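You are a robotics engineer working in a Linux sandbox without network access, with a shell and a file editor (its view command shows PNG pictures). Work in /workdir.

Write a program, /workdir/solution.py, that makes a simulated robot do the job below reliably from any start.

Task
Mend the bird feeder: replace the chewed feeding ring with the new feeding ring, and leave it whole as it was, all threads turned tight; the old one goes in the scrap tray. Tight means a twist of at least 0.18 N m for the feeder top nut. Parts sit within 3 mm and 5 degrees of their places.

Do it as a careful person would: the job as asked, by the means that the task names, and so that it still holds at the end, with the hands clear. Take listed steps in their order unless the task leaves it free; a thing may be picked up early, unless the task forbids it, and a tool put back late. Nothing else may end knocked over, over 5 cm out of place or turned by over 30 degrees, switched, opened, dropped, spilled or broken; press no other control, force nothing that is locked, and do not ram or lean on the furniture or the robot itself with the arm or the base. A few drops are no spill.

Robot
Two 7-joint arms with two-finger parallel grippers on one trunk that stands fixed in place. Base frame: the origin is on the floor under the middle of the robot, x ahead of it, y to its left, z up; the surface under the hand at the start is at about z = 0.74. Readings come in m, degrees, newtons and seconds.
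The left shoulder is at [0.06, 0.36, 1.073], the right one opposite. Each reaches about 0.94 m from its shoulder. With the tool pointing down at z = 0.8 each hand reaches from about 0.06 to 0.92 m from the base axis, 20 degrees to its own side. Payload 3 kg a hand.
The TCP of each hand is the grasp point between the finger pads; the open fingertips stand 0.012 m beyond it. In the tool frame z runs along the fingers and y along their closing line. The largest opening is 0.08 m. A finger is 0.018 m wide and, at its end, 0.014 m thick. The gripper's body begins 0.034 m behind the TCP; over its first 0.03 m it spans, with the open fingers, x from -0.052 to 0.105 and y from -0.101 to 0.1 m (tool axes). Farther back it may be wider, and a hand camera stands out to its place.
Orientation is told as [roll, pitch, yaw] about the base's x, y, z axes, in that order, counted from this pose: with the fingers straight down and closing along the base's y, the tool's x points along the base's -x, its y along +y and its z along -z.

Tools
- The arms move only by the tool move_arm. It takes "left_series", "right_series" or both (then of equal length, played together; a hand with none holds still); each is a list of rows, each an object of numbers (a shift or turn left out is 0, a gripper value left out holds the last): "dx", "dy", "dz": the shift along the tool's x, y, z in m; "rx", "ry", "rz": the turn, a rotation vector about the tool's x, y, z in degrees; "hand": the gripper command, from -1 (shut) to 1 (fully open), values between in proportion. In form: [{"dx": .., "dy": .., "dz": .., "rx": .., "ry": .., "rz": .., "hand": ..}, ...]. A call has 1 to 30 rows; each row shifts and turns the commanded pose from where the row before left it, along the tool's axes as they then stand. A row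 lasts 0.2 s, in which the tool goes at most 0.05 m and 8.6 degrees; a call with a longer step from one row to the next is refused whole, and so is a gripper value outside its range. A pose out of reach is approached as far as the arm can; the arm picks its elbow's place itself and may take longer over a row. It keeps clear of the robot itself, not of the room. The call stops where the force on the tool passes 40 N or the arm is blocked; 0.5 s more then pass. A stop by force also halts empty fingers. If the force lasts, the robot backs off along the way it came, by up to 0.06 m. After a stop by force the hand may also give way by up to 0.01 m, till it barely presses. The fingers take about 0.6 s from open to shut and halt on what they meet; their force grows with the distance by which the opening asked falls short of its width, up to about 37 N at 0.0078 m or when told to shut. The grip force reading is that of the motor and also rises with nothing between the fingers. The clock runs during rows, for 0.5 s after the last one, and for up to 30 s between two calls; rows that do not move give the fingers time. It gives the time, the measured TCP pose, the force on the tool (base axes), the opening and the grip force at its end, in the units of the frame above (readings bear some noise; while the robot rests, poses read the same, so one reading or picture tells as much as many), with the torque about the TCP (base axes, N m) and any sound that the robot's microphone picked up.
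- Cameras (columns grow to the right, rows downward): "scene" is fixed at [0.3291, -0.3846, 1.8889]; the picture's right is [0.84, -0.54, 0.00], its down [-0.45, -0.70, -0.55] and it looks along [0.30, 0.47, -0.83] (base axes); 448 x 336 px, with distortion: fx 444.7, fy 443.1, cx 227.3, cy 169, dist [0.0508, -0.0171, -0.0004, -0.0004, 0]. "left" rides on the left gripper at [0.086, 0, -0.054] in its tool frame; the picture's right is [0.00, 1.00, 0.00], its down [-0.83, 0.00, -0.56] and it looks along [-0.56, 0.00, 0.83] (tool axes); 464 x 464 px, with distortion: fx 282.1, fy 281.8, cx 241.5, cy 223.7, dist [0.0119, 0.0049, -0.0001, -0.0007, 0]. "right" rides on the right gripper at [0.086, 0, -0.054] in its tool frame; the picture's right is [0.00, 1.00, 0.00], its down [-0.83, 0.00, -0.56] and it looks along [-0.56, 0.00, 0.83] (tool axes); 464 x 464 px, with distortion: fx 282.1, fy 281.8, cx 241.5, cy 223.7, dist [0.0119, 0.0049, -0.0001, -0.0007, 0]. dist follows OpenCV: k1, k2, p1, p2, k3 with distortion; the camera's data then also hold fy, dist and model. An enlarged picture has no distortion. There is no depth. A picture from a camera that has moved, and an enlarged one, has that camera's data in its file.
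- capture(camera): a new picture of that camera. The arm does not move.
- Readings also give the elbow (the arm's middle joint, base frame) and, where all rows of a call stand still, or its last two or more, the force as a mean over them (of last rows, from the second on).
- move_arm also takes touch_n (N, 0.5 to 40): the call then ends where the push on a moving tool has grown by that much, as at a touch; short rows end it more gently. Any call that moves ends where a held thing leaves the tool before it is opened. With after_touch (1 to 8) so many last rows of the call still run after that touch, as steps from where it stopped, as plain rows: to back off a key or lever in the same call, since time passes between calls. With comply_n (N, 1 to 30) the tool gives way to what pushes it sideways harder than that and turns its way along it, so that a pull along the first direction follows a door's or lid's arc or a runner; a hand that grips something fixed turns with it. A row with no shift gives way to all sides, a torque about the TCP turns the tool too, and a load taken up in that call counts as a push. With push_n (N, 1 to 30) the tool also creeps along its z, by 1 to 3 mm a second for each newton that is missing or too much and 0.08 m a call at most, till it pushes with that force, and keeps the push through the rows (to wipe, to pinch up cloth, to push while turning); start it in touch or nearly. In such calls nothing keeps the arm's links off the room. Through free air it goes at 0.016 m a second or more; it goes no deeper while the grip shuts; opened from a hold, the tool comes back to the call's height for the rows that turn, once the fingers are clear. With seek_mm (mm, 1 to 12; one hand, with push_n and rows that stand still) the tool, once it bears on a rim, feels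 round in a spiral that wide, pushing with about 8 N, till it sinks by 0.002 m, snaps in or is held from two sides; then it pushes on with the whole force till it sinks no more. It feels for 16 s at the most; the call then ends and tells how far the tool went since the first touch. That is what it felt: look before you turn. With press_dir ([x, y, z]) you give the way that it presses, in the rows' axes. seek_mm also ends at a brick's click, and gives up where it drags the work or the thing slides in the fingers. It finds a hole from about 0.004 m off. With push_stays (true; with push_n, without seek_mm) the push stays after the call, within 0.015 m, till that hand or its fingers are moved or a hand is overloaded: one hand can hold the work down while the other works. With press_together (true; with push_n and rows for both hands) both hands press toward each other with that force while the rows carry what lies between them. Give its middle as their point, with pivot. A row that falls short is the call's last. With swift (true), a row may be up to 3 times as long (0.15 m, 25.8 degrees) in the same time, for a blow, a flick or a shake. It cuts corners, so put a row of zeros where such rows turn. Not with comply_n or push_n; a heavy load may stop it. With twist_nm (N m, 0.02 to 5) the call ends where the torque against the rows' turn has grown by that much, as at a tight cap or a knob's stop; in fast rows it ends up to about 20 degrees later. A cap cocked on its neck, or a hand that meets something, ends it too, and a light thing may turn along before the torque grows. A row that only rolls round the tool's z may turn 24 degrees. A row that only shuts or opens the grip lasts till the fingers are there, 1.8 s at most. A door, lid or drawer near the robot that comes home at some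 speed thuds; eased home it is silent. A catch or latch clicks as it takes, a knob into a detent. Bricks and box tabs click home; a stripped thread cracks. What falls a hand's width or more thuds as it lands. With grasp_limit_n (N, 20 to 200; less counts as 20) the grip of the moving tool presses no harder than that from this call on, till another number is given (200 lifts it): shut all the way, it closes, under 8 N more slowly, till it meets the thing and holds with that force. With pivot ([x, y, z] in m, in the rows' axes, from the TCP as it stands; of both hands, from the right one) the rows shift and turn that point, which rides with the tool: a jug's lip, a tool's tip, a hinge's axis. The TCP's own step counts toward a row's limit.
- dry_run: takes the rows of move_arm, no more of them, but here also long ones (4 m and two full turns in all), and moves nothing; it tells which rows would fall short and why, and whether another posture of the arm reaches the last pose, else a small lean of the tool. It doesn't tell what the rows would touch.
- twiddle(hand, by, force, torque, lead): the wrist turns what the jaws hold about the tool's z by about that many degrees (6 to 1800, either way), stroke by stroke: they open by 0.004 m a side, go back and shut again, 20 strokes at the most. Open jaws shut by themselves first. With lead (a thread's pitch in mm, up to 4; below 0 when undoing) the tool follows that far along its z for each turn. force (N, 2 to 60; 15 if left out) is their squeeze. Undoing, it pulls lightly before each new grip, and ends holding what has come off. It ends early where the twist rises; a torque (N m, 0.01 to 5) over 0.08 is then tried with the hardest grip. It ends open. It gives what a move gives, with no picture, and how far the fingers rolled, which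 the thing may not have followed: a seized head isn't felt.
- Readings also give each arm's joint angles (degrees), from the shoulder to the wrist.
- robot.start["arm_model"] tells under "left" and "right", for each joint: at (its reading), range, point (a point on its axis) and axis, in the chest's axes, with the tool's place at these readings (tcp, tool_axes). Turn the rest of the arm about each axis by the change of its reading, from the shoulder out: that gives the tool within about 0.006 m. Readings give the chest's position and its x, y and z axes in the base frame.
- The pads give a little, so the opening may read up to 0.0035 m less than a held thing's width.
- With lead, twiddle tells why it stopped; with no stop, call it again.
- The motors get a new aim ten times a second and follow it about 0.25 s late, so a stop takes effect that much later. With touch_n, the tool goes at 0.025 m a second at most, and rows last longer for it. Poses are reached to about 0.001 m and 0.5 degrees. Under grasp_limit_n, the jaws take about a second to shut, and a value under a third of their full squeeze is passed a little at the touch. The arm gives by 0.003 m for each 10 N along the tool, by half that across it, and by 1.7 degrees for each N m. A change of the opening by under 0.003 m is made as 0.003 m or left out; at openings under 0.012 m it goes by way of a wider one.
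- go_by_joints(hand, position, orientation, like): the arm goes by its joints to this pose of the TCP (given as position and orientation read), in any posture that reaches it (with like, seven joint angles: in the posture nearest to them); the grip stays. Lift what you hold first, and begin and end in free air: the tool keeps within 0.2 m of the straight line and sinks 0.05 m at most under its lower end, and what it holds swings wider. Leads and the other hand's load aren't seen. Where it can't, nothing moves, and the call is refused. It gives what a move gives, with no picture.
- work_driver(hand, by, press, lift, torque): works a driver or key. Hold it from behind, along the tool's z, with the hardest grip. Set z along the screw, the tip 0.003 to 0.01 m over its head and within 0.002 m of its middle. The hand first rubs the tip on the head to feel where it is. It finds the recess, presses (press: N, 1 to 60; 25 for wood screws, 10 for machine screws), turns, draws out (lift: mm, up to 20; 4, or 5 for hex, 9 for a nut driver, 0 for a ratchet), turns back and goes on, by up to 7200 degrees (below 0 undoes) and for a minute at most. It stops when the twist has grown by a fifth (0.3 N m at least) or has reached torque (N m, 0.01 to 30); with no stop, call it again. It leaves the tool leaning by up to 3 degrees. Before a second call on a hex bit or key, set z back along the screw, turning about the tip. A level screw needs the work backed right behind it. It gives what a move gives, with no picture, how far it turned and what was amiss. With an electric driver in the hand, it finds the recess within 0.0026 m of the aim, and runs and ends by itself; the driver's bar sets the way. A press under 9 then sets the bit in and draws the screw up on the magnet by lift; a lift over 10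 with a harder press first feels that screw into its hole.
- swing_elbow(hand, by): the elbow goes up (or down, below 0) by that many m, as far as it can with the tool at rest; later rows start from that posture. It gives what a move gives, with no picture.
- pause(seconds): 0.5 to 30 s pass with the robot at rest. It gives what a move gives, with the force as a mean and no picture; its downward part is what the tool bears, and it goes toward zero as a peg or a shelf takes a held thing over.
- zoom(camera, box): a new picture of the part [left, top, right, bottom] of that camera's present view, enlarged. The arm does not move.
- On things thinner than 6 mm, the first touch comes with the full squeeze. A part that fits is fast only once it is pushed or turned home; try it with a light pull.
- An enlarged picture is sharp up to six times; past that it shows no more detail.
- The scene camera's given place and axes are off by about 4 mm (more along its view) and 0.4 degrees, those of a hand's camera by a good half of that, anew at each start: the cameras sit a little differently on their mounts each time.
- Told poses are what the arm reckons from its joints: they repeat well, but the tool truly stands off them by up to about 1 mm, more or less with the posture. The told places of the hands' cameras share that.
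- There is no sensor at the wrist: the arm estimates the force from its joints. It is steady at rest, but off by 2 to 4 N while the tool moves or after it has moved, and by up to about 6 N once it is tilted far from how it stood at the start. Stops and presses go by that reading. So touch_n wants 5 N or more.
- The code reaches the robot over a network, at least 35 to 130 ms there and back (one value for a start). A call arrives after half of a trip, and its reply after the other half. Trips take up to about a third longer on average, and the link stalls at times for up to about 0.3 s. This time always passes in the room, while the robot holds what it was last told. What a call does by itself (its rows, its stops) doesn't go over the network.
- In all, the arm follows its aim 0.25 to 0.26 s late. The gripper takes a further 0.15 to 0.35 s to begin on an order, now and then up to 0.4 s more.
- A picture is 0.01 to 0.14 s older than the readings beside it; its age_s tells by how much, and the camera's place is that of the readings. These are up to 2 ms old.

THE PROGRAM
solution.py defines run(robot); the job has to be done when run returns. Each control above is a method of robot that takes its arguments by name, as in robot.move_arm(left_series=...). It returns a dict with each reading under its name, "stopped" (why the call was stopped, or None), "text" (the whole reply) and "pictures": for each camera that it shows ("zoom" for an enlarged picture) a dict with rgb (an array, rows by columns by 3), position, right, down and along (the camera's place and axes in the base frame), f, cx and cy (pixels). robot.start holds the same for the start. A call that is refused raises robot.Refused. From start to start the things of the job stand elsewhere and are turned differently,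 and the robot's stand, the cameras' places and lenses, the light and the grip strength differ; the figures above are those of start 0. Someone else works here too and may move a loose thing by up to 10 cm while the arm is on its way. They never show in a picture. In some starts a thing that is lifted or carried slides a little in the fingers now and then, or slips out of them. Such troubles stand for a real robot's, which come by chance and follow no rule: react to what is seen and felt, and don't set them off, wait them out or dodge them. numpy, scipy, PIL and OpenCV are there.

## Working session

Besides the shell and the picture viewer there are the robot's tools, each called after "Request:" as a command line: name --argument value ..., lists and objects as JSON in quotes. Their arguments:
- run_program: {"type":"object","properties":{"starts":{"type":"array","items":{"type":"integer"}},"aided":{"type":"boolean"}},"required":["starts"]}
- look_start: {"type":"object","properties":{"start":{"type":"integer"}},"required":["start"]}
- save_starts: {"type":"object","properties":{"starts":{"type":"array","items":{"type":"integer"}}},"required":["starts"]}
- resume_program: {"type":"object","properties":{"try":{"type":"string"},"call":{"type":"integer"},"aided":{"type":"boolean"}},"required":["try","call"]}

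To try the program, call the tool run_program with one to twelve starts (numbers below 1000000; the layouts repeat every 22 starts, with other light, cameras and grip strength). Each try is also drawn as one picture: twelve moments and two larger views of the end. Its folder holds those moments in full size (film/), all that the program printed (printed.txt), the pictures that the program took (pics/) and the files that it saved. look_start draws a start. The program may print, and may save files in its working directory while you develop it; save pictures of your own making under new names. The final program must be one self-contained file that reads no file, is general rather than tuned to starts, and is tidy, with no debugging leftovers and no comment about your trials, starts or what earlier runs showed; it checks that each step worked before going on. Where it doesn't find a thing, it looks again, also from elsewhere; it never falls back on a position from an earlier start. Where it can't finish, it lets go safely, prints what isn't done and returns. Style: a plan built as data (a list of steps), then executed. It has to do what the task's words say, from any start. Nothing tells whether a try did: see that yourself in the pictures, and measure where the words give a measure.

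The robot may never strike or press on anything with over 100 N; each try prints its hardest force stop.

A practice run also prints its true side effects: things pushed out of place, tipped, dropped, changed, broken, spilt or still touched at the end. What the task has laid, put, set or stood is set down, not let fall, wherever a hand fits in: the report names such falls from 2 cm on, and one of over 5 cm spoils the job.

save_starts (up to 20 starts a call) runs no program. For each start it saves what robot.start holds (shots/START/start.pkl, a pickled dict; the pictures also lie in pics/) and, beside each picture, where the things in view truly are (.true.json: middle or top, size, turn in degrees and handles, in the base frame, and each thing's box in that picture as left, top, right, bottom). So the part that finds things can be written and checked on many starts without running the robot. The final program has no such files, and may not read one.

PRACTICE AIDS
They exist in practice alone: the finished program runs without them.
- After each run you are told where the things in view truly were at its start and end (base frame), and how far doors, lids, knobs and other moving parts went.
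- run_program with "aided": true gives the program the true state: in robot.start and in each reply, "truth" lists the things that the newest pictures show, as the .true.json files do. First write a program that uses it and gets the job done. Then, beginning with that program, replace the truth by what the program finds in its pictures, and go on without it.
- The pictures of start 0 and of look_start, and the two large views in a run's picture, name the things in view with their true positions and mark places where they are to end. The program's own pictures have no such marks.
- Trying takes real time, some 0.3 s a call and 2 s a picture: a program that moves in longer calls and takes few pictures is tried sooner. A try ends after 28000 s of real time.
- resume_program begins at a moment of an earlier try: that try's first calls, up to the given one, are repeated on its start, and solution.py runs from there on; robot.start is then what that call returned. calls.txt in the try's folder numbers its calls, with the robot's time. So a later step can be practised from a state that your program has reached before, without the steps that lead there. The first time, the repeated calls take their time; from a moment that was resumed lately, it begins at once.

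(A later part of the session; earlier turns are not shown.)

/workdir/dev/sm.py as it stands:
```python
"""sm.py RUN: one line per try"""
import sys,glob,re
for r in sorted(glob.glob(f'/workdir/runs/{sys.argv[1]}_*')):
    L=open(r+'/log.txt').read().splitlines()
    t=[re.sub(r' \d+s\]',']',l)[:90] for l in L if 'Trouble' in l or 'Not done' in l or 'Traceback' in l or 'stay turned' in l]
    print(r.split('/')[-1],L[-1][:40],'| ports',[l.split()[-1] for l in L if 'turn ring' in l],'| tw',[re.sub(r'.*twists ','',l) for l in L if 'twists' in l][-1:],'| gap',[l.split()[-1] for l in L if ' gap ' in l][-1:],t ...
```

Request:
run_program --starts '[142,143,144,145,146,147,148,149,150,151,152,153]' --aided true

```text
start 142: the program ran to its end; ended at 622 s after 353 calls; force stops 0; side effects: none; picture: runs/058_start142/film.png
truly, at the start (base frame, m): bird feeder dish middle [0.663, 0.045, 0.821], turned -137.0 degrees; new feeding ring middle [0.721, 0.284, 0.758], turned -94.0 degrees; seed tube middle [0.663, 0.045, 0.816], turned -137.0 degrees; feeder roof middle [0.663, 0.045, 0.868], turned -137.0 degrees; feeder top nut middle [0.663, 0.045, 0.902], turned -137.0 degrees; chewed feeding ring middle [0.663, 0.045, 0.766], turned -137.0 degrees; feeder scrap top [0.7, -0.28, 0.744], turned -90.0 degrees; scrap tray middle [0.7, -0.28, 0.755], turned -90.0 degrees
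truly, at the end (base frame, m): bird feeder dish middle [0.66, 0.042, 0.821], turned -135.0 degrees; new feeding ring middle [0.659, 0.042, 0.766], turned -136.0 degrees; seed tube middle [0.659, 0.042, 0.816], turned -135.0 degrees; feeder roof middle [0.66, 0.042, 0.868], turned -134.0 degrees; feeder top nut middle [0.66, 0.042, 0.902], turned -97.0 degrees; chewed feeding ring middle [0.685, -0.283, 0.762], turned -146.0 degrees; feeder scrap top [0.7, -0.28, 0.744], turned -90.0 degrees
[353] The feeder is mended and the chewed ring is in the scrap tray.

start 143: the program ran to its end; ended at 710 s after 392 calls; force stops 0; side effects: none; picture: runs/058_start143/film.png
truly, at the start (base frame, m): bird feeder dish middle [0.594, 0.129, 0.821], turned -106.0 degrees; new feeding ring middle [0.691, 0.298, 0.758], turned -91.0 degrees; seed tube middle [0.594, 0.129, 0.816], turned -106.0 degrees; feeder roof middle [0.594, 0.129, 0.868], turned -106.0 degrees; feeder top nut middle [0.594, 0.129, 0.902], turned -106.0 degrees; chewed feeding ring middle [0.594, 0.129, 0.766], turned -106.0 degrees; feeder scrap top [0.7, -0.23, 0.744], turned -90.0 degrees; scrap tray middle [0.7, -0.23, 0.755], turned -90.0 degrees
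truly, at the end (base frame, m): bird feeder dish middle [0.598, 0.13, 0.821], turned -106.0 degrees; new feeding ring middle [0.598, 0.13, 0.766], turned -102.0 degrees; seed tube middle [0.598, 0.13, 0.816], turned -83.0 degrees; tube collar middle [0.597, 0.13, 0.859], turned -103.0 degrees; feeder roof middle [0.597, 0.13, 0.868], turned -106.0 degrees; feeder top nut middle [0.598, 0.13, 0.902], turned -171.0 degrees; chewed feeding ring middle [0.702, -0.231, 0.762], turned -100.0 degrees; feeder scrap top [0.7, -0.23, 0.744], turned -90.0 degrees
[139] Trouble: the tube slipped out of the fingers.
[392] The feeder is mended and the chewed ring is in the scrap tray.

start 144: the program ran to its end; ended at 712 s after 407 calls; force stops 0; side effects: none; picture: runs/058_start144/film.png
truly, at the start (base frame, m): bird feeder dish middle [0.723, -0.044, 0.821], turned -114.0 degrees; new feeding ring middle [0.774, 0.275, 0.758], turned -87.0 degrees; seed tube middle [0.723, -0.044, 0.816], turned -114.0 degrees; feeder roof middle [0.723, -0.044, 0.868], turned -114.0 degrees; feeder top nut middle [0.723, -0.044, 0.902], turned -114.0 degrees; chewed feeding ring middle [0.723, -0.044, 0.766], turned -114.0 degrees; feeder scrap top [0.75, -0.28, 0.744], turned -90.0 degrees; scrap tray middle [0.75, -0.28, 0.755], turned -90.0 degrees
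truly, at the end (base frame, m): bird feeder dish middle [0.732, -0.05, 0.821], turned -115.0 degrees; new feeding ring middle [0.733, -0.049, 0.766], turned -114.0 degrees; seed tube middle [0.732, -0.05, 0.816], turned -116.0 degrees; feeder roof middle [0.732, -0.05, 0.868], turned 138.0 degrees; feeder top nut middle [0.732, -0.05, 0.902], turned -30.0 degrees; chewed feeding ring middle [0.75, -0.28, 0.762], turned -113.0 degrees; feeder scrap top [0.75, -0.28, 0.744], turned -90.0 degrees
[407] The feeder is mended and the chewed ring is in the scrap tray.

start 145: the program ran to its end; ended at 643 s after 382 calls; force stops 0; side effects: none; picture: runs/058_start145/film.png
truly, at the start (base frame, m): bird feeder dish middle [0.533, 0.207, 0.821], turned -175.0 degrees; new feeding ring middle [0.671, 0.237, 0.758], turned -116.0 degrees; seed tube middle [0.533, 0.207, 0.816], turned -175.0 degrees; feeder roof middle [0.533, 0.207, 0.868], turned -175.0 degrees; feeder top nut middle [0.533, 0.207, 0.902], turned -175.0 degrees; chewed feeding ring middle [0.533, 0.207, 0.766], turned -175.0 degrees; feeder scrap top [0.6, -0.23, 0.744], turned -90.0 degrees; bird feeder leaflet middle [0.872, -0.01, 0.873], turned -96.0 degrees; scrap tray middle [0.6, -0.23, 0.755], turned -90.0 degrees
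truly, at the end (base frame, m): bird feeder dish middle [0.535, 0.204, 0.821], turned -175.0 degrees; new feeding ring middle [0.535, 0.203, 0.766], turned -83.0 degrees; seed tube middle [0.536, 0.204, 0.816], turned -175.0 degrees; feeder roof middle [0.536, 0.205, 0.868], turned 179.0 degrees; feeder top nut middle [0.535, 0.204, 0.902], turned -166.0 degrees; chewed feeding ring middle [0.6, -0.228, 0.762], turned 165.0 degrees; feeder scrap top [0.6, -0.23, 0.744], turned -90.0 degrees
[382] The feeder is mended and the chewed ring is in the scrap tray.

start 146: the program ran to its end; ended at 361 s after 198 calls; force stops 0; side effects: none; picture: runs/058_start146/film.png
truly, at the start (base frame, m): bird feeder dish middle [0.639, 0.379, 0.822], turned -75.0 degrees; new feeding ring middle [0.623, 0.47, 0.766], turned -66.0 degrees; seed tube middle [0.638, 0.378, 0.818], turned -74.0 degrees; feeder roof middle [0.639, 0.378, 0.87], turned -73.0 degrees; feeder top nut middle [0.639, 0.377, 0.903], turned -75.0 degrees; chewed feeding ring middle [0.638, 0.38, 0.768], turned -74.0 degrees; feeder scrap top [0.65, -0.08, 0.744], turned -90.0 degrees; scrap tray middle [0.65, -0.08, 0.755], turned -90.0 degrees
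truly, at the end (base frame, m): bird feeder dish middle [0.714, 0.318, 0.821], turned -138.0 degrees; new feeding ring middle [0.82, 0.357, 0.767], turned -102.0 degrees; seed tube middle [0.56, 0.169, 0.78], turned -128.0 degrees; tube collar middle [0.64, 0.15, 0.749], turned -133.0 degrees; feeder roof middle [0.5, 0.349, 0.762], turned -136.0 degrees; feeder top nut middle [0.58, 0.23, 0.752], turned 159.0 degrees; chewed feeding ring middle [0.5, -0.011, 0.758], turned -139.0 degrees; feeder scrap top [0.65, -0.08, 0.744], turned -90.0 degrees; rack end middle [0.454, -0.8, 0.8], turned -90.0 degrees
[55] Trouble: the fingers did not get the nut.
[197] Trouble: no hand can get at the new ring.
[197] Trouble: no hand can get at the new ring.
[197] Trouble: no hand can get at the new ring.
[197] Trouble: no hand can get at the new ring.
[197] Trouble: no hand can get at the new ring.
[198] Not done: put the new ring on; put the tube on; put the collar on; put the roof on; screw the nut on tight; put the chewed ring in the scrap tray; check the feeder.

start 147: the program ran to its end; ended at 666 s after 370 calls; force stops 0; side effects: none; picture: runs/058_start147/film.png
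truly, at the start (base frame, m): bird feeder dish middle [0.71, 0.142, 0.821], turned -109.0 degrees; new feeding ring middle [0.784, 0.298, 0.758], turned -117.0 degrees; seed tube middle [0.71, 0.142, 0.816], turned -109.0 degrees; feeder roof middle [0.71, 0.142, 0.868], turned -109.0 degrees; feeder top nut middle [0.71, 0.142, 0.902], turned -109.0 degrees; chewed feeding ring middle [0.71, 0.142, 0.766], turned -109.0 degrees; feeder scrap top [0.75, -0.23, 0.744], turned -90.0 degrees; scrap tray middle [0.75, -0.23, 0.755], turned -90.0 degrees
truly, at the end (base frame, m): bird feeder dish middle [0.711, 0.138, 0.821], turned -110.0 degrees; new feeding ring middle [0.711, 0.138, 0.766], turned -110.0 degrees; seed tube middle [0.711, 0.138, 0.816], turned -110.0 degrees; feeder roof middle [0.711, 0.138, 0.868], turned -111.0 degrees; feeder top nut middle [0.711, 0.138, 0.902], turned -32.0 degrees; chewed feeding ring middle [0.749, -0.23, 0.762], turned -89.0 degrees; feeder scrap top [0.75, -0.23, 0.744], turned -90.0 degrees
[370] The feeder is mended and the chewed ring is in the scrap tray.

start 148: the program ran to its end; ended at 629 s after 358 calls; force stops 0; side effects: none; picture: runs/058_start148/film.png
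truly, at the start (base frame, m): bird feeder dish middle [0.739, 0.073, 0.821], turned -99.0 degrees; new feeding ring middle [0.794, 0.398, 0.758], turned -99.0 degrees; seed tube middle [0.739, 0.073, 0.816], turned -99.0 degrees; feeder roof middle [0.739, 0.073, 0.868], turned -99.0 degrees; feeder top nut middle [0.739, 0.073, 0.902], turned -99.0 degrees; chewed feeding ring middle [0.739, 0.073, 0.766], turned -99.0 degrees; feeder scrap top [0.75, -0.13, 0.744], turned -90.0 degrees; scrap tray middle [0.75, -0.13, 0.755], turned -90.0 degrees
truly, at the end (base frame, m): bird feeder dish middle [0.743, 0.072, 0.821], turned -100.0 degrees; new feeding ring middle [0.743, 0.073, 0.766], turned -100.0 degrees; seed tube middle [0.742, 0.073, 0.816], turned -98.0 degrees; feeder roof middle [0.743, 0.072, 0.868], turned -66.0 degrees; feeder top nut middle [0.743, 0.072, 0.902], turned 27.0 degrees; chewed feeding ring middle [0.752, -0.129, 0.762], turned -89.0 degrees; feeder scrap top [0.75, -0.13, 0.744], turned -90.0 degrees
[358] The feeder is mended and the chewed ring is in the scrap tray.

start 149: the program ran to its end; ended at 698 s after 393 calls; force stops 0; side effects: none; picture: runs/058_start149/film.png
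truly, at the start (base frame, m): bird feeder dish middle [0.524, 0.045, 0.821], turned -124.0 degrees; new feeding ring middle [0.653, 0.344, 0.758], turned -99.0 degrees; seed tube middle [0.524, 0.045, 0.816], turned -124.0 degrees; feeder roof middle [0.524, 0.045, 0.868], turned -124.0 degrees; feeder top nut middle [0.524, 0.045, 0.902], turned -124.0 degrees; chewed feeding ring middle [0.524, 0.045, 0.766], turned -124.0 degrees; feeder scrap top [0.65, -0.23, 0.744], turned -90.0 degrees; scrap tray middle [0.65, -0.23, 0.755], turned -90.0 degrees; bird feeder leaflet middle [0.891, 0.173, 0.873], turned -82.0 degrees
truly, at the end (base frame, m): bird feeder dish middle [0.526, 0.039, 0.821], turned -124.0 degrees; new feeding ring middle [0.525, 0.04, 0.766], turned -124.0 degrees; seed tube middle [0.525, 0.039, 0.816], turned -106.0 degrees; feeder roof middle [0.526, 0.039, 0.868], turned -129.0 degrees; feeder top nut middle [0.526, 0.039, 0.902], turned -105.0 degrees; chewed feeding ring middle [0.649, -0.23, 0.762], turned -87.0 degrees; feeder scrap top [0.65, -0.23, 0.744], turned -90.0 degrees
[393] The feeder is mended and the chewed ring is in the scrap tray.

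start 150: the program ran to its end; ended at 845 s after 461 calls; force stops 0; side effects: none; picture: runs/058_start150/film.png
truly, at the start (base frame, m): bird feeder dish middle [0.684, 0.13, 0.821], turned -159.0 degrees; new feeding ring middle [0.85, 0.2, 0.758], turned -112.0 degrees; seed tube middle [0.684, 0.13, 0.816], turned -159.0 degrees; feeder roof middle [0.684, 0.13, 0.868], turned -159.0 degrees; feeder top nut middle [0.684, 0.13, 0.902], turned -159.0 degrees; chewed feeding ring middle [0.684, 0.13, 0.766], turned -159.0 degrees; feeder scrap top [0.75, -0.18, 0.744], turned -90.0 degrees; scrap tray middle [0.75, -0.18, 0.755], turned -90.0 degrees
truly, at the end (base frame, m): bird feeder dish middle [0.689, 0.133, 0.821], turned -159.0 degrees; new feeding ring middle [0.689, 0.133, 0.766], turned -94.0 degrees; seed tube middle [0.69, 0.133, 0.816], turned 79.0 degrees; tube collar middle [0.689, 0.133, 0.859], turned 125.0 degrees; feeder roof middle [0.689, 0.133, 0.868], turned -160.0 degrees; feeder top nut middle [0.689, 0.133, 0.902], turned -90.0 degrees; chewed feeding ring middle [0.751, -0.178, 0.762], turned 143.0 degrees; feeder scrap top [0.75, -0.18, 0.744], turned -90.0 degrees
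[153] Trouble: the old ring slipped out of the fingers.
[166] Trouble: the old ring slipped out of the fingers.
[186] Trouble: the old ring slipped out of the fingers.
[256] Trouble: the tube slipped out of the fingers.
[461] The feeder is mended and the chewed ring is in the scrap tray.

start 151: the program ran to its end; ended at 661 s after 367 calls; force stops 0; side effects: none; picture: runs/058_start151/film.png
truly, at the start (base frame, m): bird feeder dish middle [0.731, 0.122, 0.821], turned -84.0 degrees; new feeding ring middle [0.79, 0.454, 0.758], turned -84.0 degrees; seed tube middle [0.731, 0.122, 0.816], turned -84.0 degrees; feeder roof middle [0.731, 0.122, 0.868], turned -84.0 degrees; feeder top nut middle [0.731, 0.122, 0.902], turned -84.0 degrees; chewed feeding ring middle [0.731, 0.122, 0.766], turned -84.0 degrees; feeder scrap top [0.7, -0.13, 0.744], turned -90.0 degrees; scrap tray middle [0.7, -0.13, 0.755], turned -90.0 degrees
truly, at the end (base frame, m): bird feeder dish middle [0.733, 0.122, 0.821], turned -84.0 degrees; new feeding ring middle [0.734, 0.122, 0.766], turned -83.0 degrees; seed tube middle [0.733, 0.122, 0.816], turned -80.0 degrees; feeder roof middle [0.734, 0.122, 0.868], turned -85.0 degrees; feeder top nut middle [0.733, 0.122, 0.902], turned 3.0 degrees; chewed feeding ring middle [0.7, -0.129, 0.762], turned -83.0 degrees; feeder scrap top [0.7, -0.13, 0.744], turned -90.0 degrees
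[367] The feeder is mended and the chewed ring is in the scrap tray.

start 152: the program ran to its end; ended at 635 s after 356 calls; force stops 0; side effects: none; picture: runs/058_start152/film.png
truly, at the start (base frame, m): bird feeder dish middle [0.665, 0.083, 0.821], turned -114.0 degrees; new feeding ring middle [0.775, 0.295, 0.758], turned -99.0 degrees; seed tube middle [0.665, 0.083, 0.816], turned -114.0 degrees; feeder roof middle [0.665, 0.083, 0.868], turned -114.0 degrees; feeder top nut middle [0.665, 0.083, 0.902], turned -114.0 degrees; chewed feeding ring middle [0.665, 0.083, 0.766], turned -114.0 degrees; feeder scrap top [0.65, -0.18, 0.744], turned -90.0 degrees; scrap tray middle [0.65, -0.18, 0.755], turned -90.0 degrees
truly, at the end (base frame, m): bird feeder dish middle [0.662, 0.083, 0.821], turned -114.0 degrees; new feeding ring middle [0.662, 0.083, 0.766], turned -113.0 degrees; seed tube middle [0.661, 0.084, 0.816], turned -112.0 degrees; feeder roof middle [0.662, 0.084, 0.868], turned -114.0 degrees; feeder top nut middle [0.662, 0.083, 0.902], turned -92.0 degrees; chewed feeding ring middle [0.652, -0.179, 0.762], turned -114.0 degrees; feeder scrap top [0.65, -0.18, 0.744], turned -90.0 degrees
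[356] The feeder is mended and the chewed ring is in the scrap tray.

start 153: the program ran to its end; ended at 704 s after 391 calls; force stops 0; side effects: none; picture: runs/058_start153/film.png
truly, at the start (base frame, m): bird feeder dish middle [0.66, 0.131, 0.821], turned -68.0 degrees; new feeding ring middle [0.576, 0.362, 0.758], turned -79.0 degrees; seed tube middle [0.66, 0.131, 0.816], turned -68.0 degrees; feeder roof middle [0.66, 0.131, 0.868], turned -68.0 degrees; feeder top nut middle [0.66, 0.131, 0.902], turned -68.0 degrees; chewed feeding ring middle [0.66, 0.131, 0.766], turned -68.0 degrees; feeder scrap top [0.75, -0.08, 0.744], turned -90.0 degrees
truly, at the end (base frame, m): bird feeder dish middle [0.669, 0.129, 0.821], turned -68.0 degrees; new feeding ring middle [0.67, 0.129, 0.766], turned -68.0 degrees; seed tube middle [0.669, 0.128, 0.816], turned -68.0 degrees; feeder roof middle [0.67, 0.129, 0.868], turned -64.0 degrees; feeder top nut middle [0.669, 0.129, 0.902], turned -45.0 degrees; chewed feeding ring middle [0.751, -0.078, 0.762], turned -75.0 degrees; feeder scrap top [0.75, -0.08, 0.744], turned -90.0 degrees
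[353] Trouble: the old ring slipped out of the fingers.
[391] The feeder is mended and the chewed ring is in the scrap tray.
```

```bash
cd /workdir/dev; python sm.py 058; grep -v "  mv \| gap " ../runs/058_start146/log.txt | cut -c1-210 | head -150
```

```text
058_start142 [353 622s] The feeder is mended and the  | ports ['-41', '1'] | tw ['[0.25 0.33 0.43 0.56] -0.07'] | gap ['0.44'] []
058_start143 [392 710s] The feeder is mended and the  | ports ['-1'] | tw ['[0.25 0.36 0.49] -0.02'] | gap ['0.34'] ['[139] Trouble: the tube slipped out of the fingers.']
058_start144 [407 712s] The feeder is mended and the  | ports ['-25', '-15', '-6', '-1'] | tw ['[0.25 0.25 0.34 0.29 0.39 0.39] -0.13'] | gap ['0.01'] []
058_start145 [382 643s] The feeder is mended and the  | ports ['17', '0'] | tw ['[0.25 0.16 0.1  0.3  0.28 0.4  0.43] 0.12'] | gap ['0.13'] []
058_start146 [198 361s] Not done: put the new ring on | ports [] | tw [] | gap ['5.32'] ['[55] Trouble: the fingers did not get the nut.', '[197] Trouble: no hand can get at the new ring.', '[197] Trouble: no hand can get at the new ring.', '[197] Trouble: no hand can get at the new ring.', '[197] Trouble: no hand can get at the new ring.', '[197] Trouble: no hand can get at the new ring.', '[198] Not done: put the new ring on; put the tube on; put the collar on; put the roof on; ']
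058_start147 [370 666s] The feeder is mended and the  | ports ['19', '-1'] | tw ['[0.25 0.33 0.51 0.36] -0.03'] | gap ['0.35'] []
058_start148 [358 629s] The feeder is mended and the  | ports ['21', '0'] | tw ['[0.25 0.12 0.15 0.41 0.34 0.47 0.46] 0.06'] | gap ['0.30'] []
058_start149 [393 698s] The feeder is mended and the  | ports ['-12', '0'] | tw ['[0.25 0.44 0.32 0.35 0.36] 0.2'] | gap ['0.15'] []
058_start150 [461 845s] The feeder is mended and the  | ports ['18', '0'] | tw ['[0.25 0.21 0.29 0.29 0.37 0.42] 0.14'] | gap ['0.62'] ['[153] Trouble: the old ring slipped out of the fingers.', '[166] Trouble: the old ring slipped out of the fingers.', '[186] Trouble: the old ring slipped out of the fingers.', '[256] Trouble: the tube slipped out of the fingers.']
058_start151 [367 661s] The feeder is mended and the  | ports ['0'] | tw ['[0.25 0.31 0.42 0.52] -0.01'] | gap ['-0.37'] []
058_start152 [356 635s] The feeder is mended and the  | ports ['16', '0'] | tw ['[0.25 0.28 0.28 0.14 0.3  0.45 0.54] 0.02'] | gap ['0.64'] []
058_start153 [391 704s] The feeder is mended and the  | ports ['1'] | tw ['[0.25 0.49 0.41] 0.02'] | gap ['0.21'] ['[353] Trouble: the old ring slipped out of the fingers.']
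[0 0s] STEP find the things cpu 0
[22 24s] found dish [0.6404 0.3785 0.7364] lean 1.1 (7, np.float64(2.29)) err [ 4.9 -1.9 -5. ] tilt 1 yaw -73.0
[22 24s] found new ring [0.63   0.4746 0.74  ] lean 0.0 (4, np.float64(1.27)) err [ 7.   2.6 -8. ] tilt 19 yaw -69.0
[22 24s] found tray [ 0.647  -0.083   0.7396] lean 1.3 (5, np.float64(3.15)) err [-2.7 -3.1 -0.4] tilt 0 yaw -90.0 (stale)
[22 24s]   joints left [  8. -58. -31. 112. -25.  59.  -5.] [ 39.   7.  -9. 163.   2.  74.  32.]
[22 24s]   joints right [ 13. -50. -30. 112. -24.  59.  -5.] [ 38.   8.   6. 156.   2.  71.  44.]
[22 24s] STEP check the camera on the feeder cpu 19
[30 55s] exam roof left cam [ 1.8  0.2 -8.1] [0.6373 0.3786 0.8483] axis [ 0.0033 -0.0157  0.9999] lean 0.9 [('1', 0.86, 0.86)] err [0.3 0.3 1.2] tilt 1 yaw -71.0
[30 55s]   joints left [  42.   18.  -79.  115.   19.   55. -114.] [ 68.  47. -57. 120.  78.  86.  47.]
[30 55s] STEP unscrew the nut cpu 21
[32 62s]  seen dish [0.6372 0.3797 0.7422] lean 0.4 0.82/0.92 err [1.2 0.  0.8] tilt 1 yaw -73.0
[34 63s]  seen nut [0.6373 0.3787 0.8921] lean 0.3 0.73/0.94 err [1.3 0.6 1.1] tilt 1 yaw -73.0
[39 72s]  seen roof [0.637  0.3775 0.8487] lean 0.5 0.77/0.82 err [ 0.  -0.7  1.7] tilt 1 yaw -71.0
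[39 72s]  seen nut [0.6374 0.377  0.8932] lean 0.1 0.74/0.77 0.72/0.81 0.72/0.81 err [ 1.3 -1.   2.2] tilt 1 yaw -73.0
[55 108s] Trouble: the fingers did not get the nut.
[59 117s]  seen dish None None 0.06/0.05 
[60 117s]  sighted dish ('0.79', array([0.6972, 0.3431, 0.7425]), 'lean 1', 'err [ 0.2 -1.   1.1] tilt 1 yaw -122.0')
[62 121s]  seen dish [0.7063 0.3351 0.7427] lean 1.1 0.78/0.91 err [ 0.2 -0.   1.3] tilt 1 yaw -131.0
[64 122s]  seen dish [0.7101 0.3303 0.7424] lean 1.0 0.77/0.94 err [ 0.7 -0.2  1. ] tilt 1 yaw -135.0
[66 124s]  seen nut [0.7106 0.3266 0.8945] lean 1.4 0.51/0.93 err [0.4 0.4 1.5] tilt 1 yaw 126.0
[71 132s]  seen roof [0.7133 0.323  0.8486] lean 1.2 0.83/0.92 err [ 0.9 -0.3  1.6] tilt 1 yaw -139.0
[71 132s]  seen nut [0.712  0.3231 0.8946] lean 1.5 0.79/0.90 0.77/0.92 err [ 0.7 -0.   0.6] tilt 1 yaw 123.0
[90 170s]  seen roof [0.7138 0.317  0.8469] lean 0.2 0.68/0.93 err [0.7 0.  0.9] tilt 0 yaw -135.0
[90 170s]  seen nut [0.7138 0.3176 0.8962] lean 0.9 0.69/0.90 0.69/0.91 0.68/0.91 err [ 0.6 -0.4  1.2] tilt 0 yaw 9.0
[102 192s]  held nut off [ 0.  -0.  -0.3] tilt 1.0 0.79/0.76 0.80/0.76 err [-0.3  0.3  1.5] tilt 1 yaw -81.0
[102 192s]   joints left [ -69.   15.  -72.   95.  -53.   41. -208.] [ 64.  51.  74. 121.  43.  63. 120.]
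[102 192s] STEP put the nut aside cpu 27
[102 192s]  spot nut [0.58  0.23  0.741]
[104 198s]  held nut off [ 0.2  0.9 -0. ] tilt 0.4 0.77/0.83 err [0.3 0.4 1.6] tilt 1 yaw 159.0
[106 202s]  lowered nut 0.2
[110 205s]  seen nut [0.5805 0.2303 0.7411] lean 0.7 0.66/1.00 err [0.5 0.4 1.1] tilt 0 yaw 159.0
[110 205s]   joints left [ 12.  23.   1. 128.  -2.  18.  15.] [ 13.  32.   1. 131.  -2.  25.  16.]
[110 205s] STEP take the roof off cpu 28
[110 205s]  way roof left tilt 0 yaw 0 lean 1 lands 0
[112 208s]  seen dish [0.7149 0.317  0.741 ] lean 0.2 0.83/1.00 err [ 0.8 -0.7  0.6] tilt 0 yaw -138.0
[114 210s]  seen roof [0.7148 0.3177 0.8467] lean 0.2 0.82/0.99 err [0.8 0.7 0.7] tilt 0 yaw -136.0
[120 218s]  held roof off [ 0.2  0.2 -0.4] tilt 0.5 0.83/1.00 err [1.  0.9 0.9] tilt 0 yaw -136.0
[120 218s]  spot roof [0.5   0.35  0.741]
[122 222s]  held roof off [-0.3 -0.   0. ] tilt 0.1 0.84/1.00 err [0.9 0.6 1.3] tilt 1 yaw -136.0
[124 226s]  lowered roof -0.6
[128 230s]  seen roof [0.5006 0.3499 0.741 ] lean 0.2 0.88/1.00 err [0.5 1.  1. ] tilt 0 yaw -136.0
[128 230s]   joints left [  3.   9.  -3. 101.   0.  13.  -1.] [  5.  31.  -1. 149.   2.  54.   3.]
[128 230s] STEP take the collar off cpu 30
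[128 230s]  way collar left tilt 0 yaw 0 lean 0 lands 0
[130 233s]  seen dish [0.7143 0.3176 0.7418] lean 0.1 0.73/0.96 err [ 0.5 -0.5  1.4] tilt 0 yaw -138.0
[132 234s]  seen collar [0.7147 0.3179 0.8512] lean 0.2 0.93/1.00 err [0.7 0.9 1.2] tilt 0 yaw -136.0
[138 243s]  held collar off [-0.3  0.2 -0.2] tilt 0.4 0.84/1.00 err [0.2 0.3 0.7] tilt 0 yaw -136.0
[138 243s]  spot collar [0.64  0.15  0.741]
[140 247s]  held collar off [-0.  -0.  -0.1] tilt 0.2 0.90/0.98 err [0.6 0.7 0.9] tilt 0 yaw -133.0
[142 251s]  lowered collar -0.2
[146 255s]  seen collar [0.6402 0.1502 0.7411] lean 0.2 0.95/0.95 err [0.2 0.2 1.1] tilt 0 yaw -133.0
[146 255s]   joints left [  5.  24.  -2. 100.  -3.  30.   3.] [ 18.  40.   3. 112.   1.  56.  22.]
[146 255s] STEP get the new ring ready cpu 32
[146 255s] STEP take the tube off cpu 33
[146 255s]  way tube left tilt 65 yaw 110 lean 0 lands 0
[148 261s]  seen dish [0.7146 0.3177 0.7409] lean 0.1 0.78/0.53 err [ 0.6 -0.2  0.5] tilt 0 yaw -138.0
[150 263s]  seen tube [0.7145 0.3178 0.7769] lean 0.0 0.88/1.00 err [0.5 0.9 0.9] tilt 0 yaw -139.0
[156 273s]  held tube off [-0.2 -0.2  0.1] tilt 0.1 0.88/1.00 err [0.3 0.3 0.4] tilt 0 yaw -138.0
[156 273s]  spot tube [0.56  0.17  0.741]
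[158 277s]  held tube off [-0.3  0.3 -0. ] tilt 0.1 0.92/1.00 err [-0.1  0.5  0.7] tilt 0 yaw -128.0
[160 282s]  lowered tube -0.6
[164 286s]  seen tube [0.5598 0.1693 0.7406] lean 0.1 0.83/1.00 err [-0.2  0.3  0.6] tilt 0 yaw -128.0
[164 286s]   joints left [-14.  16.   0. 105.  76.  50.  13.] [ -1.  41.  11. 143. 120.  68.  51.]
[164 286s] STEP take the chewed ring off cpu 35
[164 286s]  way old ring left tilt 65 yaw 100 lean 0 lands 0
[166 289s]  seen dish [0.7146 0.3179 0.7411] lean 0.2 0.83/0.88 err [0.5 0.1 0.7] tilt 0 yaw -138.0
[168 290s]  seen old ring [0.7146 0.318  0.7485] lean 0.3 0.86/0.72 err [0.6 1.1 0.5] tilt 0 yaw -139.0
[168 290s] ports old ring 42
[174 302s]  held old ring off [ 0.1 -0.9 -0.7] tilt 0.5 0.69/0.94 0.70/0.94 0.42/0.87 err [0.3 1.  1. ] tilt 0 yaw -139.0
[174 302s]  spot old ring [ 0.5   -0.01   0.741]
[176 308s]  held old ring off [0.2 0.4 0.2] tilt 0.2 0.78/0.81 err [-0.2  1.4  1.1] tilt 0 yaw -139.0
[178 312s]  lowered old ring -0.2
[182 316s]  seen old ring [ 0.5001 -0.0108  0.7402] lean 0.4 0.79/0.74 err [0.1 0.3 0.2] tilt 0 yaw -139.0
[182 316s]   joints left [-15.  26.   0.  94.  68.  45.  12.] [ 12.  51.  20. 134. 118.  77.  50.]
[182 316s] STEP put the new ring on cpu 38
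[182 316s]  way new ring left tilt 65 yaw 110 lean 0 lands 0
[184 320s]  seen new ring None None  
[185 320s]  sighted new ring ('0.66', array([0.8142, 0.3568, 0.7507]), 'lean 22', 'err [0.6 1.6 0.4] tilt 21 yaw -102.0')
[187 327s]  sighted new ring None
[189 332s]  sighted new ring ('0.68', array([0.8138, 0.3548, 0.7502]), 'lean 23', 'err [ 0.5 -0.3 -0.2] tilt 21 yaw -102.0')
[197 348s] exam new ring left cam [ 1.8  0.2 -8.1] [0.8145 0.3558 0.7501] axis [0.3508 0.1024 0.9309] lean 21.4 [('21', 0.8, 0.8), ('157', 0.73, 0.67)] err [ 0.8  0.6 -0.1] tilt 21 yaw -102.0
[197 348s] way new ring None
[197 348s] Trouble: no hand can get at the new ring.
[197 348s] way new ring None
[197 348s] Trouble: no hand can get at the new ring.
[197 348s] way new ring None
[197 348s] Trouble: no hand can get at the new ring.
[197 348s] way new ring None
[197 348s] Trouble: no hand can get at the new ring.
[197 348s] way new ring None
[197 348s] Trouble: no hand can get at the new ring.
[198 361s] Not done: put the new ring on; put the tube on; put the collar on; put the roof on; screw the nut on tight; put the chewed ring in the scrap tray; check the feeder.
```

View /workdir/runs/058_start146/film.png

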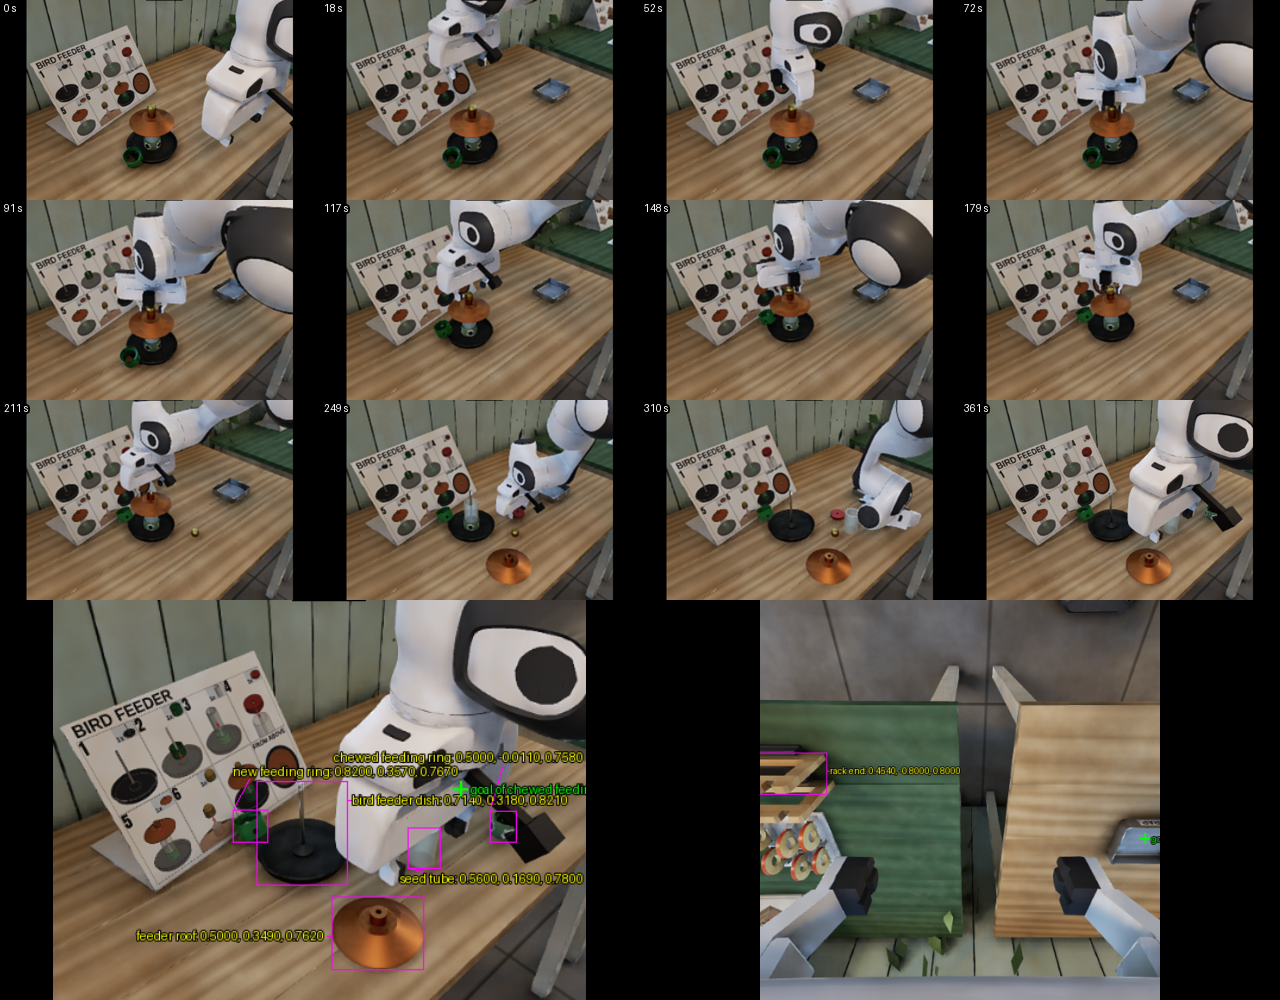

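```bash
cd /workdir/dev; sed -n '/STEP unscrew/,/STEP put the nut/p' ../runs/058_start146/log.txt | cut -c1-230; sed -n 35,62p ../runs/058_start146/calls.txt | cut -c1-200; ls ../runs/058_start146 ../runs/058_start146/film; ls ../runs | grep -E "start(14|36|58|80|102|124|146)$"
```

```text
[30 55s] STEP unscrew the nut cpu 21
[32 62s]  seen dish [0.6372 0.3797 0.7422] lean 0.4 0.82/0.92 err [1.2 0.  0.8] tilt 1 yaw -73.0
[34 63s]  seen nut [0.6373 0.3787 0.8921] lean 0.3 0.73/0.94 err [1.3 0.6 1.1] tilt 1 yaw -73.0
[36 67s]   mv l [0.6375 0.3787 0.9059] yaw -0 d [ 0.4  1.  -0.5] F [-0.7  0.5 -0.2] T [-0.19  0.03  0.04] w 0.0801 {'touch_n': 9} 
[39 72s]  seen roof [0.637  0.3775 0.8487] lean 0.5 0.77/0.82 err [ 0.  -0.7  1.7] tilt 1 yaw -71.0
[39 72s]  seen nut [0.6374 0.377  0.8932] lean 0.1 0.74/0.77 0.72/0.81 0.72/0.81 err [ 1.3 -1.   2.2] tilt 1 yaw -73.0
[39 72s]  gap 0.49
[44 81s]   mv l [0.639  0.3779 0.9056] yaw -190 d [ 2.5  1.6 -1.7] F [ 0.3  2.8 11.1] T [ 0.12 -0.12  0.05] w 0.0252 {'push_n': 15} 
[45 85s]   mv l [0.6379 0.3784 0.9064] yaw 120 d [-1.1  0.5 -0.3] F [0.8 4.3 1.3] T [-0.04  0.22  0.18] w 0.0252 {'push_n': 4} 
[52 101s]   mv l [0.6379 0.3782 0.9068] yaw 120 d [-0.   1.8 -2.8] F [-1.4  2.   0.3] T [-0.19 -0.01  0.12] w 0.0423  
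[53 105s]   mv l [0.6375 0.3776 0.9099] yaw -230 d [-0.4 -0.6  3.1] F [ 0.9  2.3 -0.3] T [-0.31  0.05  0.1 ] w 0.0426  
[55 108s] Trouble: the fingers did not get the nut.
[59 117s]  seen dish None None 0.06/0.05 
[60 117s]  sighted dish ('0.79', array([0.6972, 0.3431, 0.7425]), 'lean 1', 'err [ 0.2 -1.   1.1] tilt 1 yaw -122.0')
[62 121s]  seen dish [0.7063 0.3351 0.7427] lean 1.1 0.78/0.91 err [ 0.2 -0.   1.3] tilt 1 yaw -131.0
[64 122s]  seen dish [0.7101 0.3303 0.7424] lean 1.0 0.77/0.94 err [ 0.7 -0.2  1. ] tilt 1 yaw -135.0
[66 124s]  seen nut [0.7106 0.3266 0.8945] lean 1.4 0.51/0.93 err [0.4 0.4 1.5] tilt 1 yaw 126.0
[68 128s]   mv l [0.7107 0.3271 0.9078] yaw 0 d [ 0.9 -0.1  0.2] F [1.1 1.9 1.5] T [-0.39  0.15  0.05] w 0.0801 {'touch_n': 9} 
[71 132s]  seen roof [0.7133 0.323  0.8486] lean 1.2 0.83/0.92 err [ 0.9 -0.3  1.6] tilt 1 yaw -139.0
[71 132s]  seen nut [0.712  0.3231 0.8946] lean 1.5 0.79/0.90 0.77/0.92 err [ 0.7 -0.   0.6] tilt 1 yaw 123.0
[71 132s]  gap 2.02
[90 170s]  seen roof [0.7138 0.317  0.8469] lean 0.2 0.68/0.93 err [0.7 0.  0.9] tilt 0 yaw -135.0
[90 170s]  seen nut [0.7138 0.3176 0.8962] lean 0.9 0.69/0.90 0.69/0.91 0.68/0.91 err [ 0.6 -0.4  1.2] tilt 0 yaw 9.0
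[90 170s]  gap 5.32
[100 191s]   mv l [0.7138 0.3173 0.9255] yaw 120 d [ 0.5 -0.2  1.1] F [ 0.   2.9 -1.6] T [-0.36 -0.11  0.12] w 0.0255 {'touch_n': 6} 
[102 192s]  held nut off [ 0.  -0.  -0.3] tilt 1.0 0.79/0.76 0.80/0.76 err [-0.3  0.3  1.5] tilt 1 yaw -81.0
[102 192s]   joints left [ -69.   15.  -72.   95.  -53.   41. -208.] [ 64.  51.  74. 121.  43.  63. 120.]
[102 192s] STEP put the nut aside cpu 27
35 65.0 s move_arm
36 67.0 s move_arm
37 68.7 s move_arm
38 72.5 s move_arm
39 72.6 s zoom
40 73.9 s move_arm
41 75.7 s move_arm
42 77.4 s move_arm
43 79.0 s move_arm
44 81.0 s move_arm
45 85.3 s move_arm
46 87.3 s move_arm
47 91.1 s move_arm
48 92.0 s move_arm
49 93.8 s move_arm
50 95.3 s move_arm
51 99.3 s move_arm
52 101.4 s move_arm
53 105.3 s move_arm
54 106.2 s move_arm
55 107.7 s move_arm
56 109.1 s move_arm
57 110.7 s move_arm
58 117.3 s move_arm
59 117.4 s zoom
60 117.9 s capture
61 120.8 s move_arm
62 120.8 s zoom
../runs/058_start146:
calls.txt
film
film.png
fits0.jpg
fits1.jpg
log.txt
map.png
pics
printed.txt
snaps.pkl
solution.py

../runs/058_start146/film:
00_0s.png
01_18s.png
02_52s.png
03_72s.png
04_91s.png
05_117s.png
06_148s.png
07_179s.png
08_211s.png
09_249s.png
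10_310s.png
11_361s.png
008_start14
016_start14
017_start14
024_start14
031_start14
033_start14
034_start36
049_start58
053_start102
058_start146
```

View /workdir/runs/058_start146/map.png

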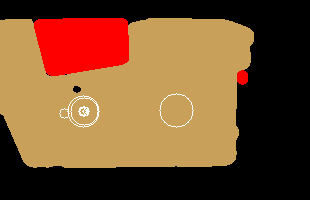

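```bash
cd /workdir/dev; ls -t *.py | head -40; cat mkres.py; for f in ../runs/0[345]*/log.txt; do if grep -q "exam new ring.*lean [12][0-9]\." $f; then echo $f $(grep -m1 "exam new ring" $f | cut -c1-130); fi; done
```

```text
hs.py
t26.py
t25.py
t24.py
res.py
e18.py
t23.py
e17.py
t20.py
t22.py
e16.py
mkres.py
dbg.py
t21.py
e15.py
t19.py
t18.py
t17.py
t16.py
t15.py
sm.py
t13.py
t14.py
t12.py
t11.py
t10.py
xa.py
p.py
t9.py
t8.py
mkdrop.py
x5.py
x4.py
t7.py
x3.py
xj.py
t5.py
t6.py
vis.py
lg.py
"""mkres.py TRY 'step title' [last title] -> res.py (dev harness to resume at a step)"""
import sys,pickle,zlib,base64,re,glob
import numpy as np
t,title=sys.argv[1:3]; last=sys.argv[3] if len(sys.argv)>3 else None
snaps=pickle.load(open(f'/workdir/runs/{t}/snaps.pkl','rb'))
title=[k for k in snaps if title in k][0]; s=snaps[title]
if 'start' not in s:
    st=pickle.load(open('/workdir/shots/%s/start.pkl'%re.search(r'start(\d+)',t).group(1),'rb')); st.pop('truth',None)
    for p in st['pictures'].values(): p['rgb']=np.zeros_like(p['rgb'])
    s['start']=st
blob=base64.b85encode(zlib.compress(pickle.dumps(s))).decode()
open('res.py','w').write(f'''
import zlib,base64
S=pickle.loads(zlib.decompress(base64.b85decode({blob!r})))
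_Job=Job
def restore(robot):
    now=robot.start; robot.start=S['start']; job=_Job(robot); robot.n=S['n']
    job.at={{k:Pose(np.array(p),np.array(R)) for k,(p,R) in S['at'].items()}}; job.stack=S['stack']; job.level=S['level']
    job.table=Table.__new__(Table); job.table.__dict__.update(S['table'])
    job.__dict__.update(S.get('more',{{}}))
    job.hands=[next(h for h in job.hands if h.name==d['name']) for d in S['hands']]
    for h,d in zip(job.hands,S['hands']):
        h.balance=d.get('bal',1.0); h.part=d['part']; h.grip=d['grip'] and Grip(d['grip'][0],Pose(*d['grip'][1]),d['grip'][2]); h.mount_error=d['me'] and Pose(*d['me'])
        h.aim=Stance(h.pose,d['yaw']); h.read(now); h.aim=Stance(Pose(*d['aim']),d['yaw']) if 'aim' in d else h.stance
    return job
_k=[i for i,p in enumerate(PLAN) if p[0]=={title!r}][0]
_l=[i for i,p in enumerate(PLAN) if {last!r} and {last!r} in p[0]]
PLAN[:]=PLAN[_k:(_l[0]+1 if _l else None)]
class _Maker:
    def __call__(s,robot): return restore(robot)
    def __getattr__(s,k): return getattr(_Job,k)
Job=_Maker()
''')
print('resume',t,'call',s['n'],title)
../runs/030_start4/log.txt [39 68s] exam new ring left cam [ 2. -0.2 -2.1] [0.6432 0.2271 0.7551] axis [ 0.1318 -0.3411 0.9307] lean 21.4 [('21', [0.0, 0.9
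../runs/031_start14/log.txt [39 65s] exam new ring left cam [-0.1 1.3 1.8] [0.638 0.4671 0.75 ] axis [-0.0479 0.3252 0.9444] lean 19.2 [('19', [0.85, 0.
../runs/032_start4/log.txt [39 68s] exam new ring left cam [ 2. -0.2 -2.1] [0.6433 0.2269 0.7552] axis [ 0.1316 -0.339 0.9316] lean 21.3 [('21', [0.0, 0.9
../runs/033_start14/log.txt [39 65s] exam new ring left cam [-0.1 1.3 1.8] [0.6383 0.4673 0.7497] axis [-0.0497 0.3191 0.9464] lean 18.8 [('19', [0.77, 0.
../runs/034_start26/log.txt [144 244s] exam new ring left cam [ 2.5 -0.5 0.5] [0.6493 0.2109 0.7559] axis [ 0.2488 -0.2784 0.9277] lean 21.9 [('22', [0.82,
../runs/034_start27/log.txt [146 248s] exam new ring left cam [-0.6 1.4 2.1] [0.586 0.355 0.7515] axis [-0.1202 0.3789 0.9176] lean 23.4 [('23', [0.83,
../runs/034_start31/log.txt [147 253s] exam new ring left cam [ 3.3 -1. -1.8] [0.5807 0.1455 0.7551] axis [-0.398 -0.1466 0.9056] lean 25.1 [('25', [0.73,
../runs/034_start36/log.txt [160 279s] exam new ring left cam [ 2. 2. -1.8] [0.6378 0.4658 0.7597] axis [-0.2308 0.3544 0.9062] lean 25.0 [('25', [0.84,
../runs/047_start27/log.txt [40 76s] exam new ring left cam [-0.6 1.4 2.1] [0.5867 0.3548 0.7502] axis [-0.0573 0.3371 0.9397] lean 20.0 [('20', 0.89, 0.8
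../runs/048_start27/log.txt [138 240s] exam new ring left cam [-0.6 1.4 2.1] [0.5861 0.3551 0.7515] axis [-0.121 0.3786 0.9176] lean 23.4 [('23', 0.88, 0
../runs/049_start48/log.txt [234 499s] exam new ring left cam [ 2.8 -0.8 2.7] [0.6441 0.2427 0.7646] axis [ 0.2315 -0.4128 0.8809] lean 28.2 [('28', 0.69, 0
../runs/049_start49/log.txt [147 248s] exam new ring left cam [ 0.4 -0.2 -0.4] [0.5931 0.3537 0.7515] axis [-0.1011 0.3771 0.9206] lean 23.0 [('23', 0.9, 0.
../runs/049_start53/log.txt [133 235s] exam new ring left cam [-1. 1.7 1.4] [0.614 0.2313 0.7591] axis [-0.4973 -0.0317 0.867 ] lean 29.9 [('30', 0.74, 0
../runs/049_start58/log.txt [173 318s] exam new ring left cam [ 0.3 2.3 -1. ] [0.6664 0.4587 0.7597] axis [-0.1985 0.3746 0.9057] lean 25.1 [('25', 0.8, 0.
../runs/050_start93/log.txt [132 232s] exam new ring left cam [1.3 0.4 1.9] [0.5912 0.3575 0.7512] axis [-0.1037 0.3796 0.9193] lean 23.2 [('23', 0.86, 0.89
../runs/053_start102/log.txt [146 259s] exam new ring left cam [ 1.1 -0.3 1.1] [0.6391 0.4588 0.7537] axis [-0.2638 0.3233 0.9088] lean 24.7 [('25', 0.88, 0
../runs/053_start97/log.txt [132 238s] exam new ring left cam [-0.3 2.6 6.2] [0.5914 0.174 0.7552] axis [-0.4238 -0.0572 0.904 ] lean 25.3 [('25', 0.85, 0
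../runs/054_start115/log.txt [141 265s] exam new ring left cam [-0.8 -0.5 -2.9] [0.5853 0.3566 0.7522] axis [-0.1219 0.3816 0.9162] lean 23.6 [('24', 0.82, 0
../runs/054_start119/log.txt [136 262s] exam new ring left cam [-2. -0.7 -0.1] [0.5769 0.1568 0.7551] axis [-0.4083 -0.1099 0.9062] lean 25.0 [('25', 0.82, 0
../runs/056_start119/log.txt [136 251s] exam new ring left cam [-2. -0.6 -0.1] [0.5775 0.1571 0.7554] axis [-0.4108 -0.1167 0.9042] lean 25.3 [('25', 0.87, 0
../runs/057_start136/log.txt [140 247s] exam new ring left cam [-2.8 -1.6 8.1] [0.6462 0.2114 0.7547] axis [ 0.2727 -0.3147 0.9092] lean 24.6 [('25', 0.8, 0.
../runs/057_start137/log.txt [139 245s] exam new ring left cam [-0.7 1.2 4.8] [0.5939 0.3576 0.7508] axis [-0.097 0.3789 0.9203] lean 23.0 [('23', 0.87, 0
../runs/057_start141/log.txt [133 233s] exam new ring left cam [ 0.4 -1.8 -4.4] [0.5929 0.1843 0.7552] axis [-0.4247 -0.0237 0.905 ] lean 25.2 [('25', 0.82, 0
../runs/058_start146/log.txt [197 348s] exam new ring left cam [ 1.8 0.2 -8.1] [0.8145 0.3558 0.7501] axis [0.3508 0.1024 0.9309] lean 21.4 [('21', 0.8, 0.8),
```

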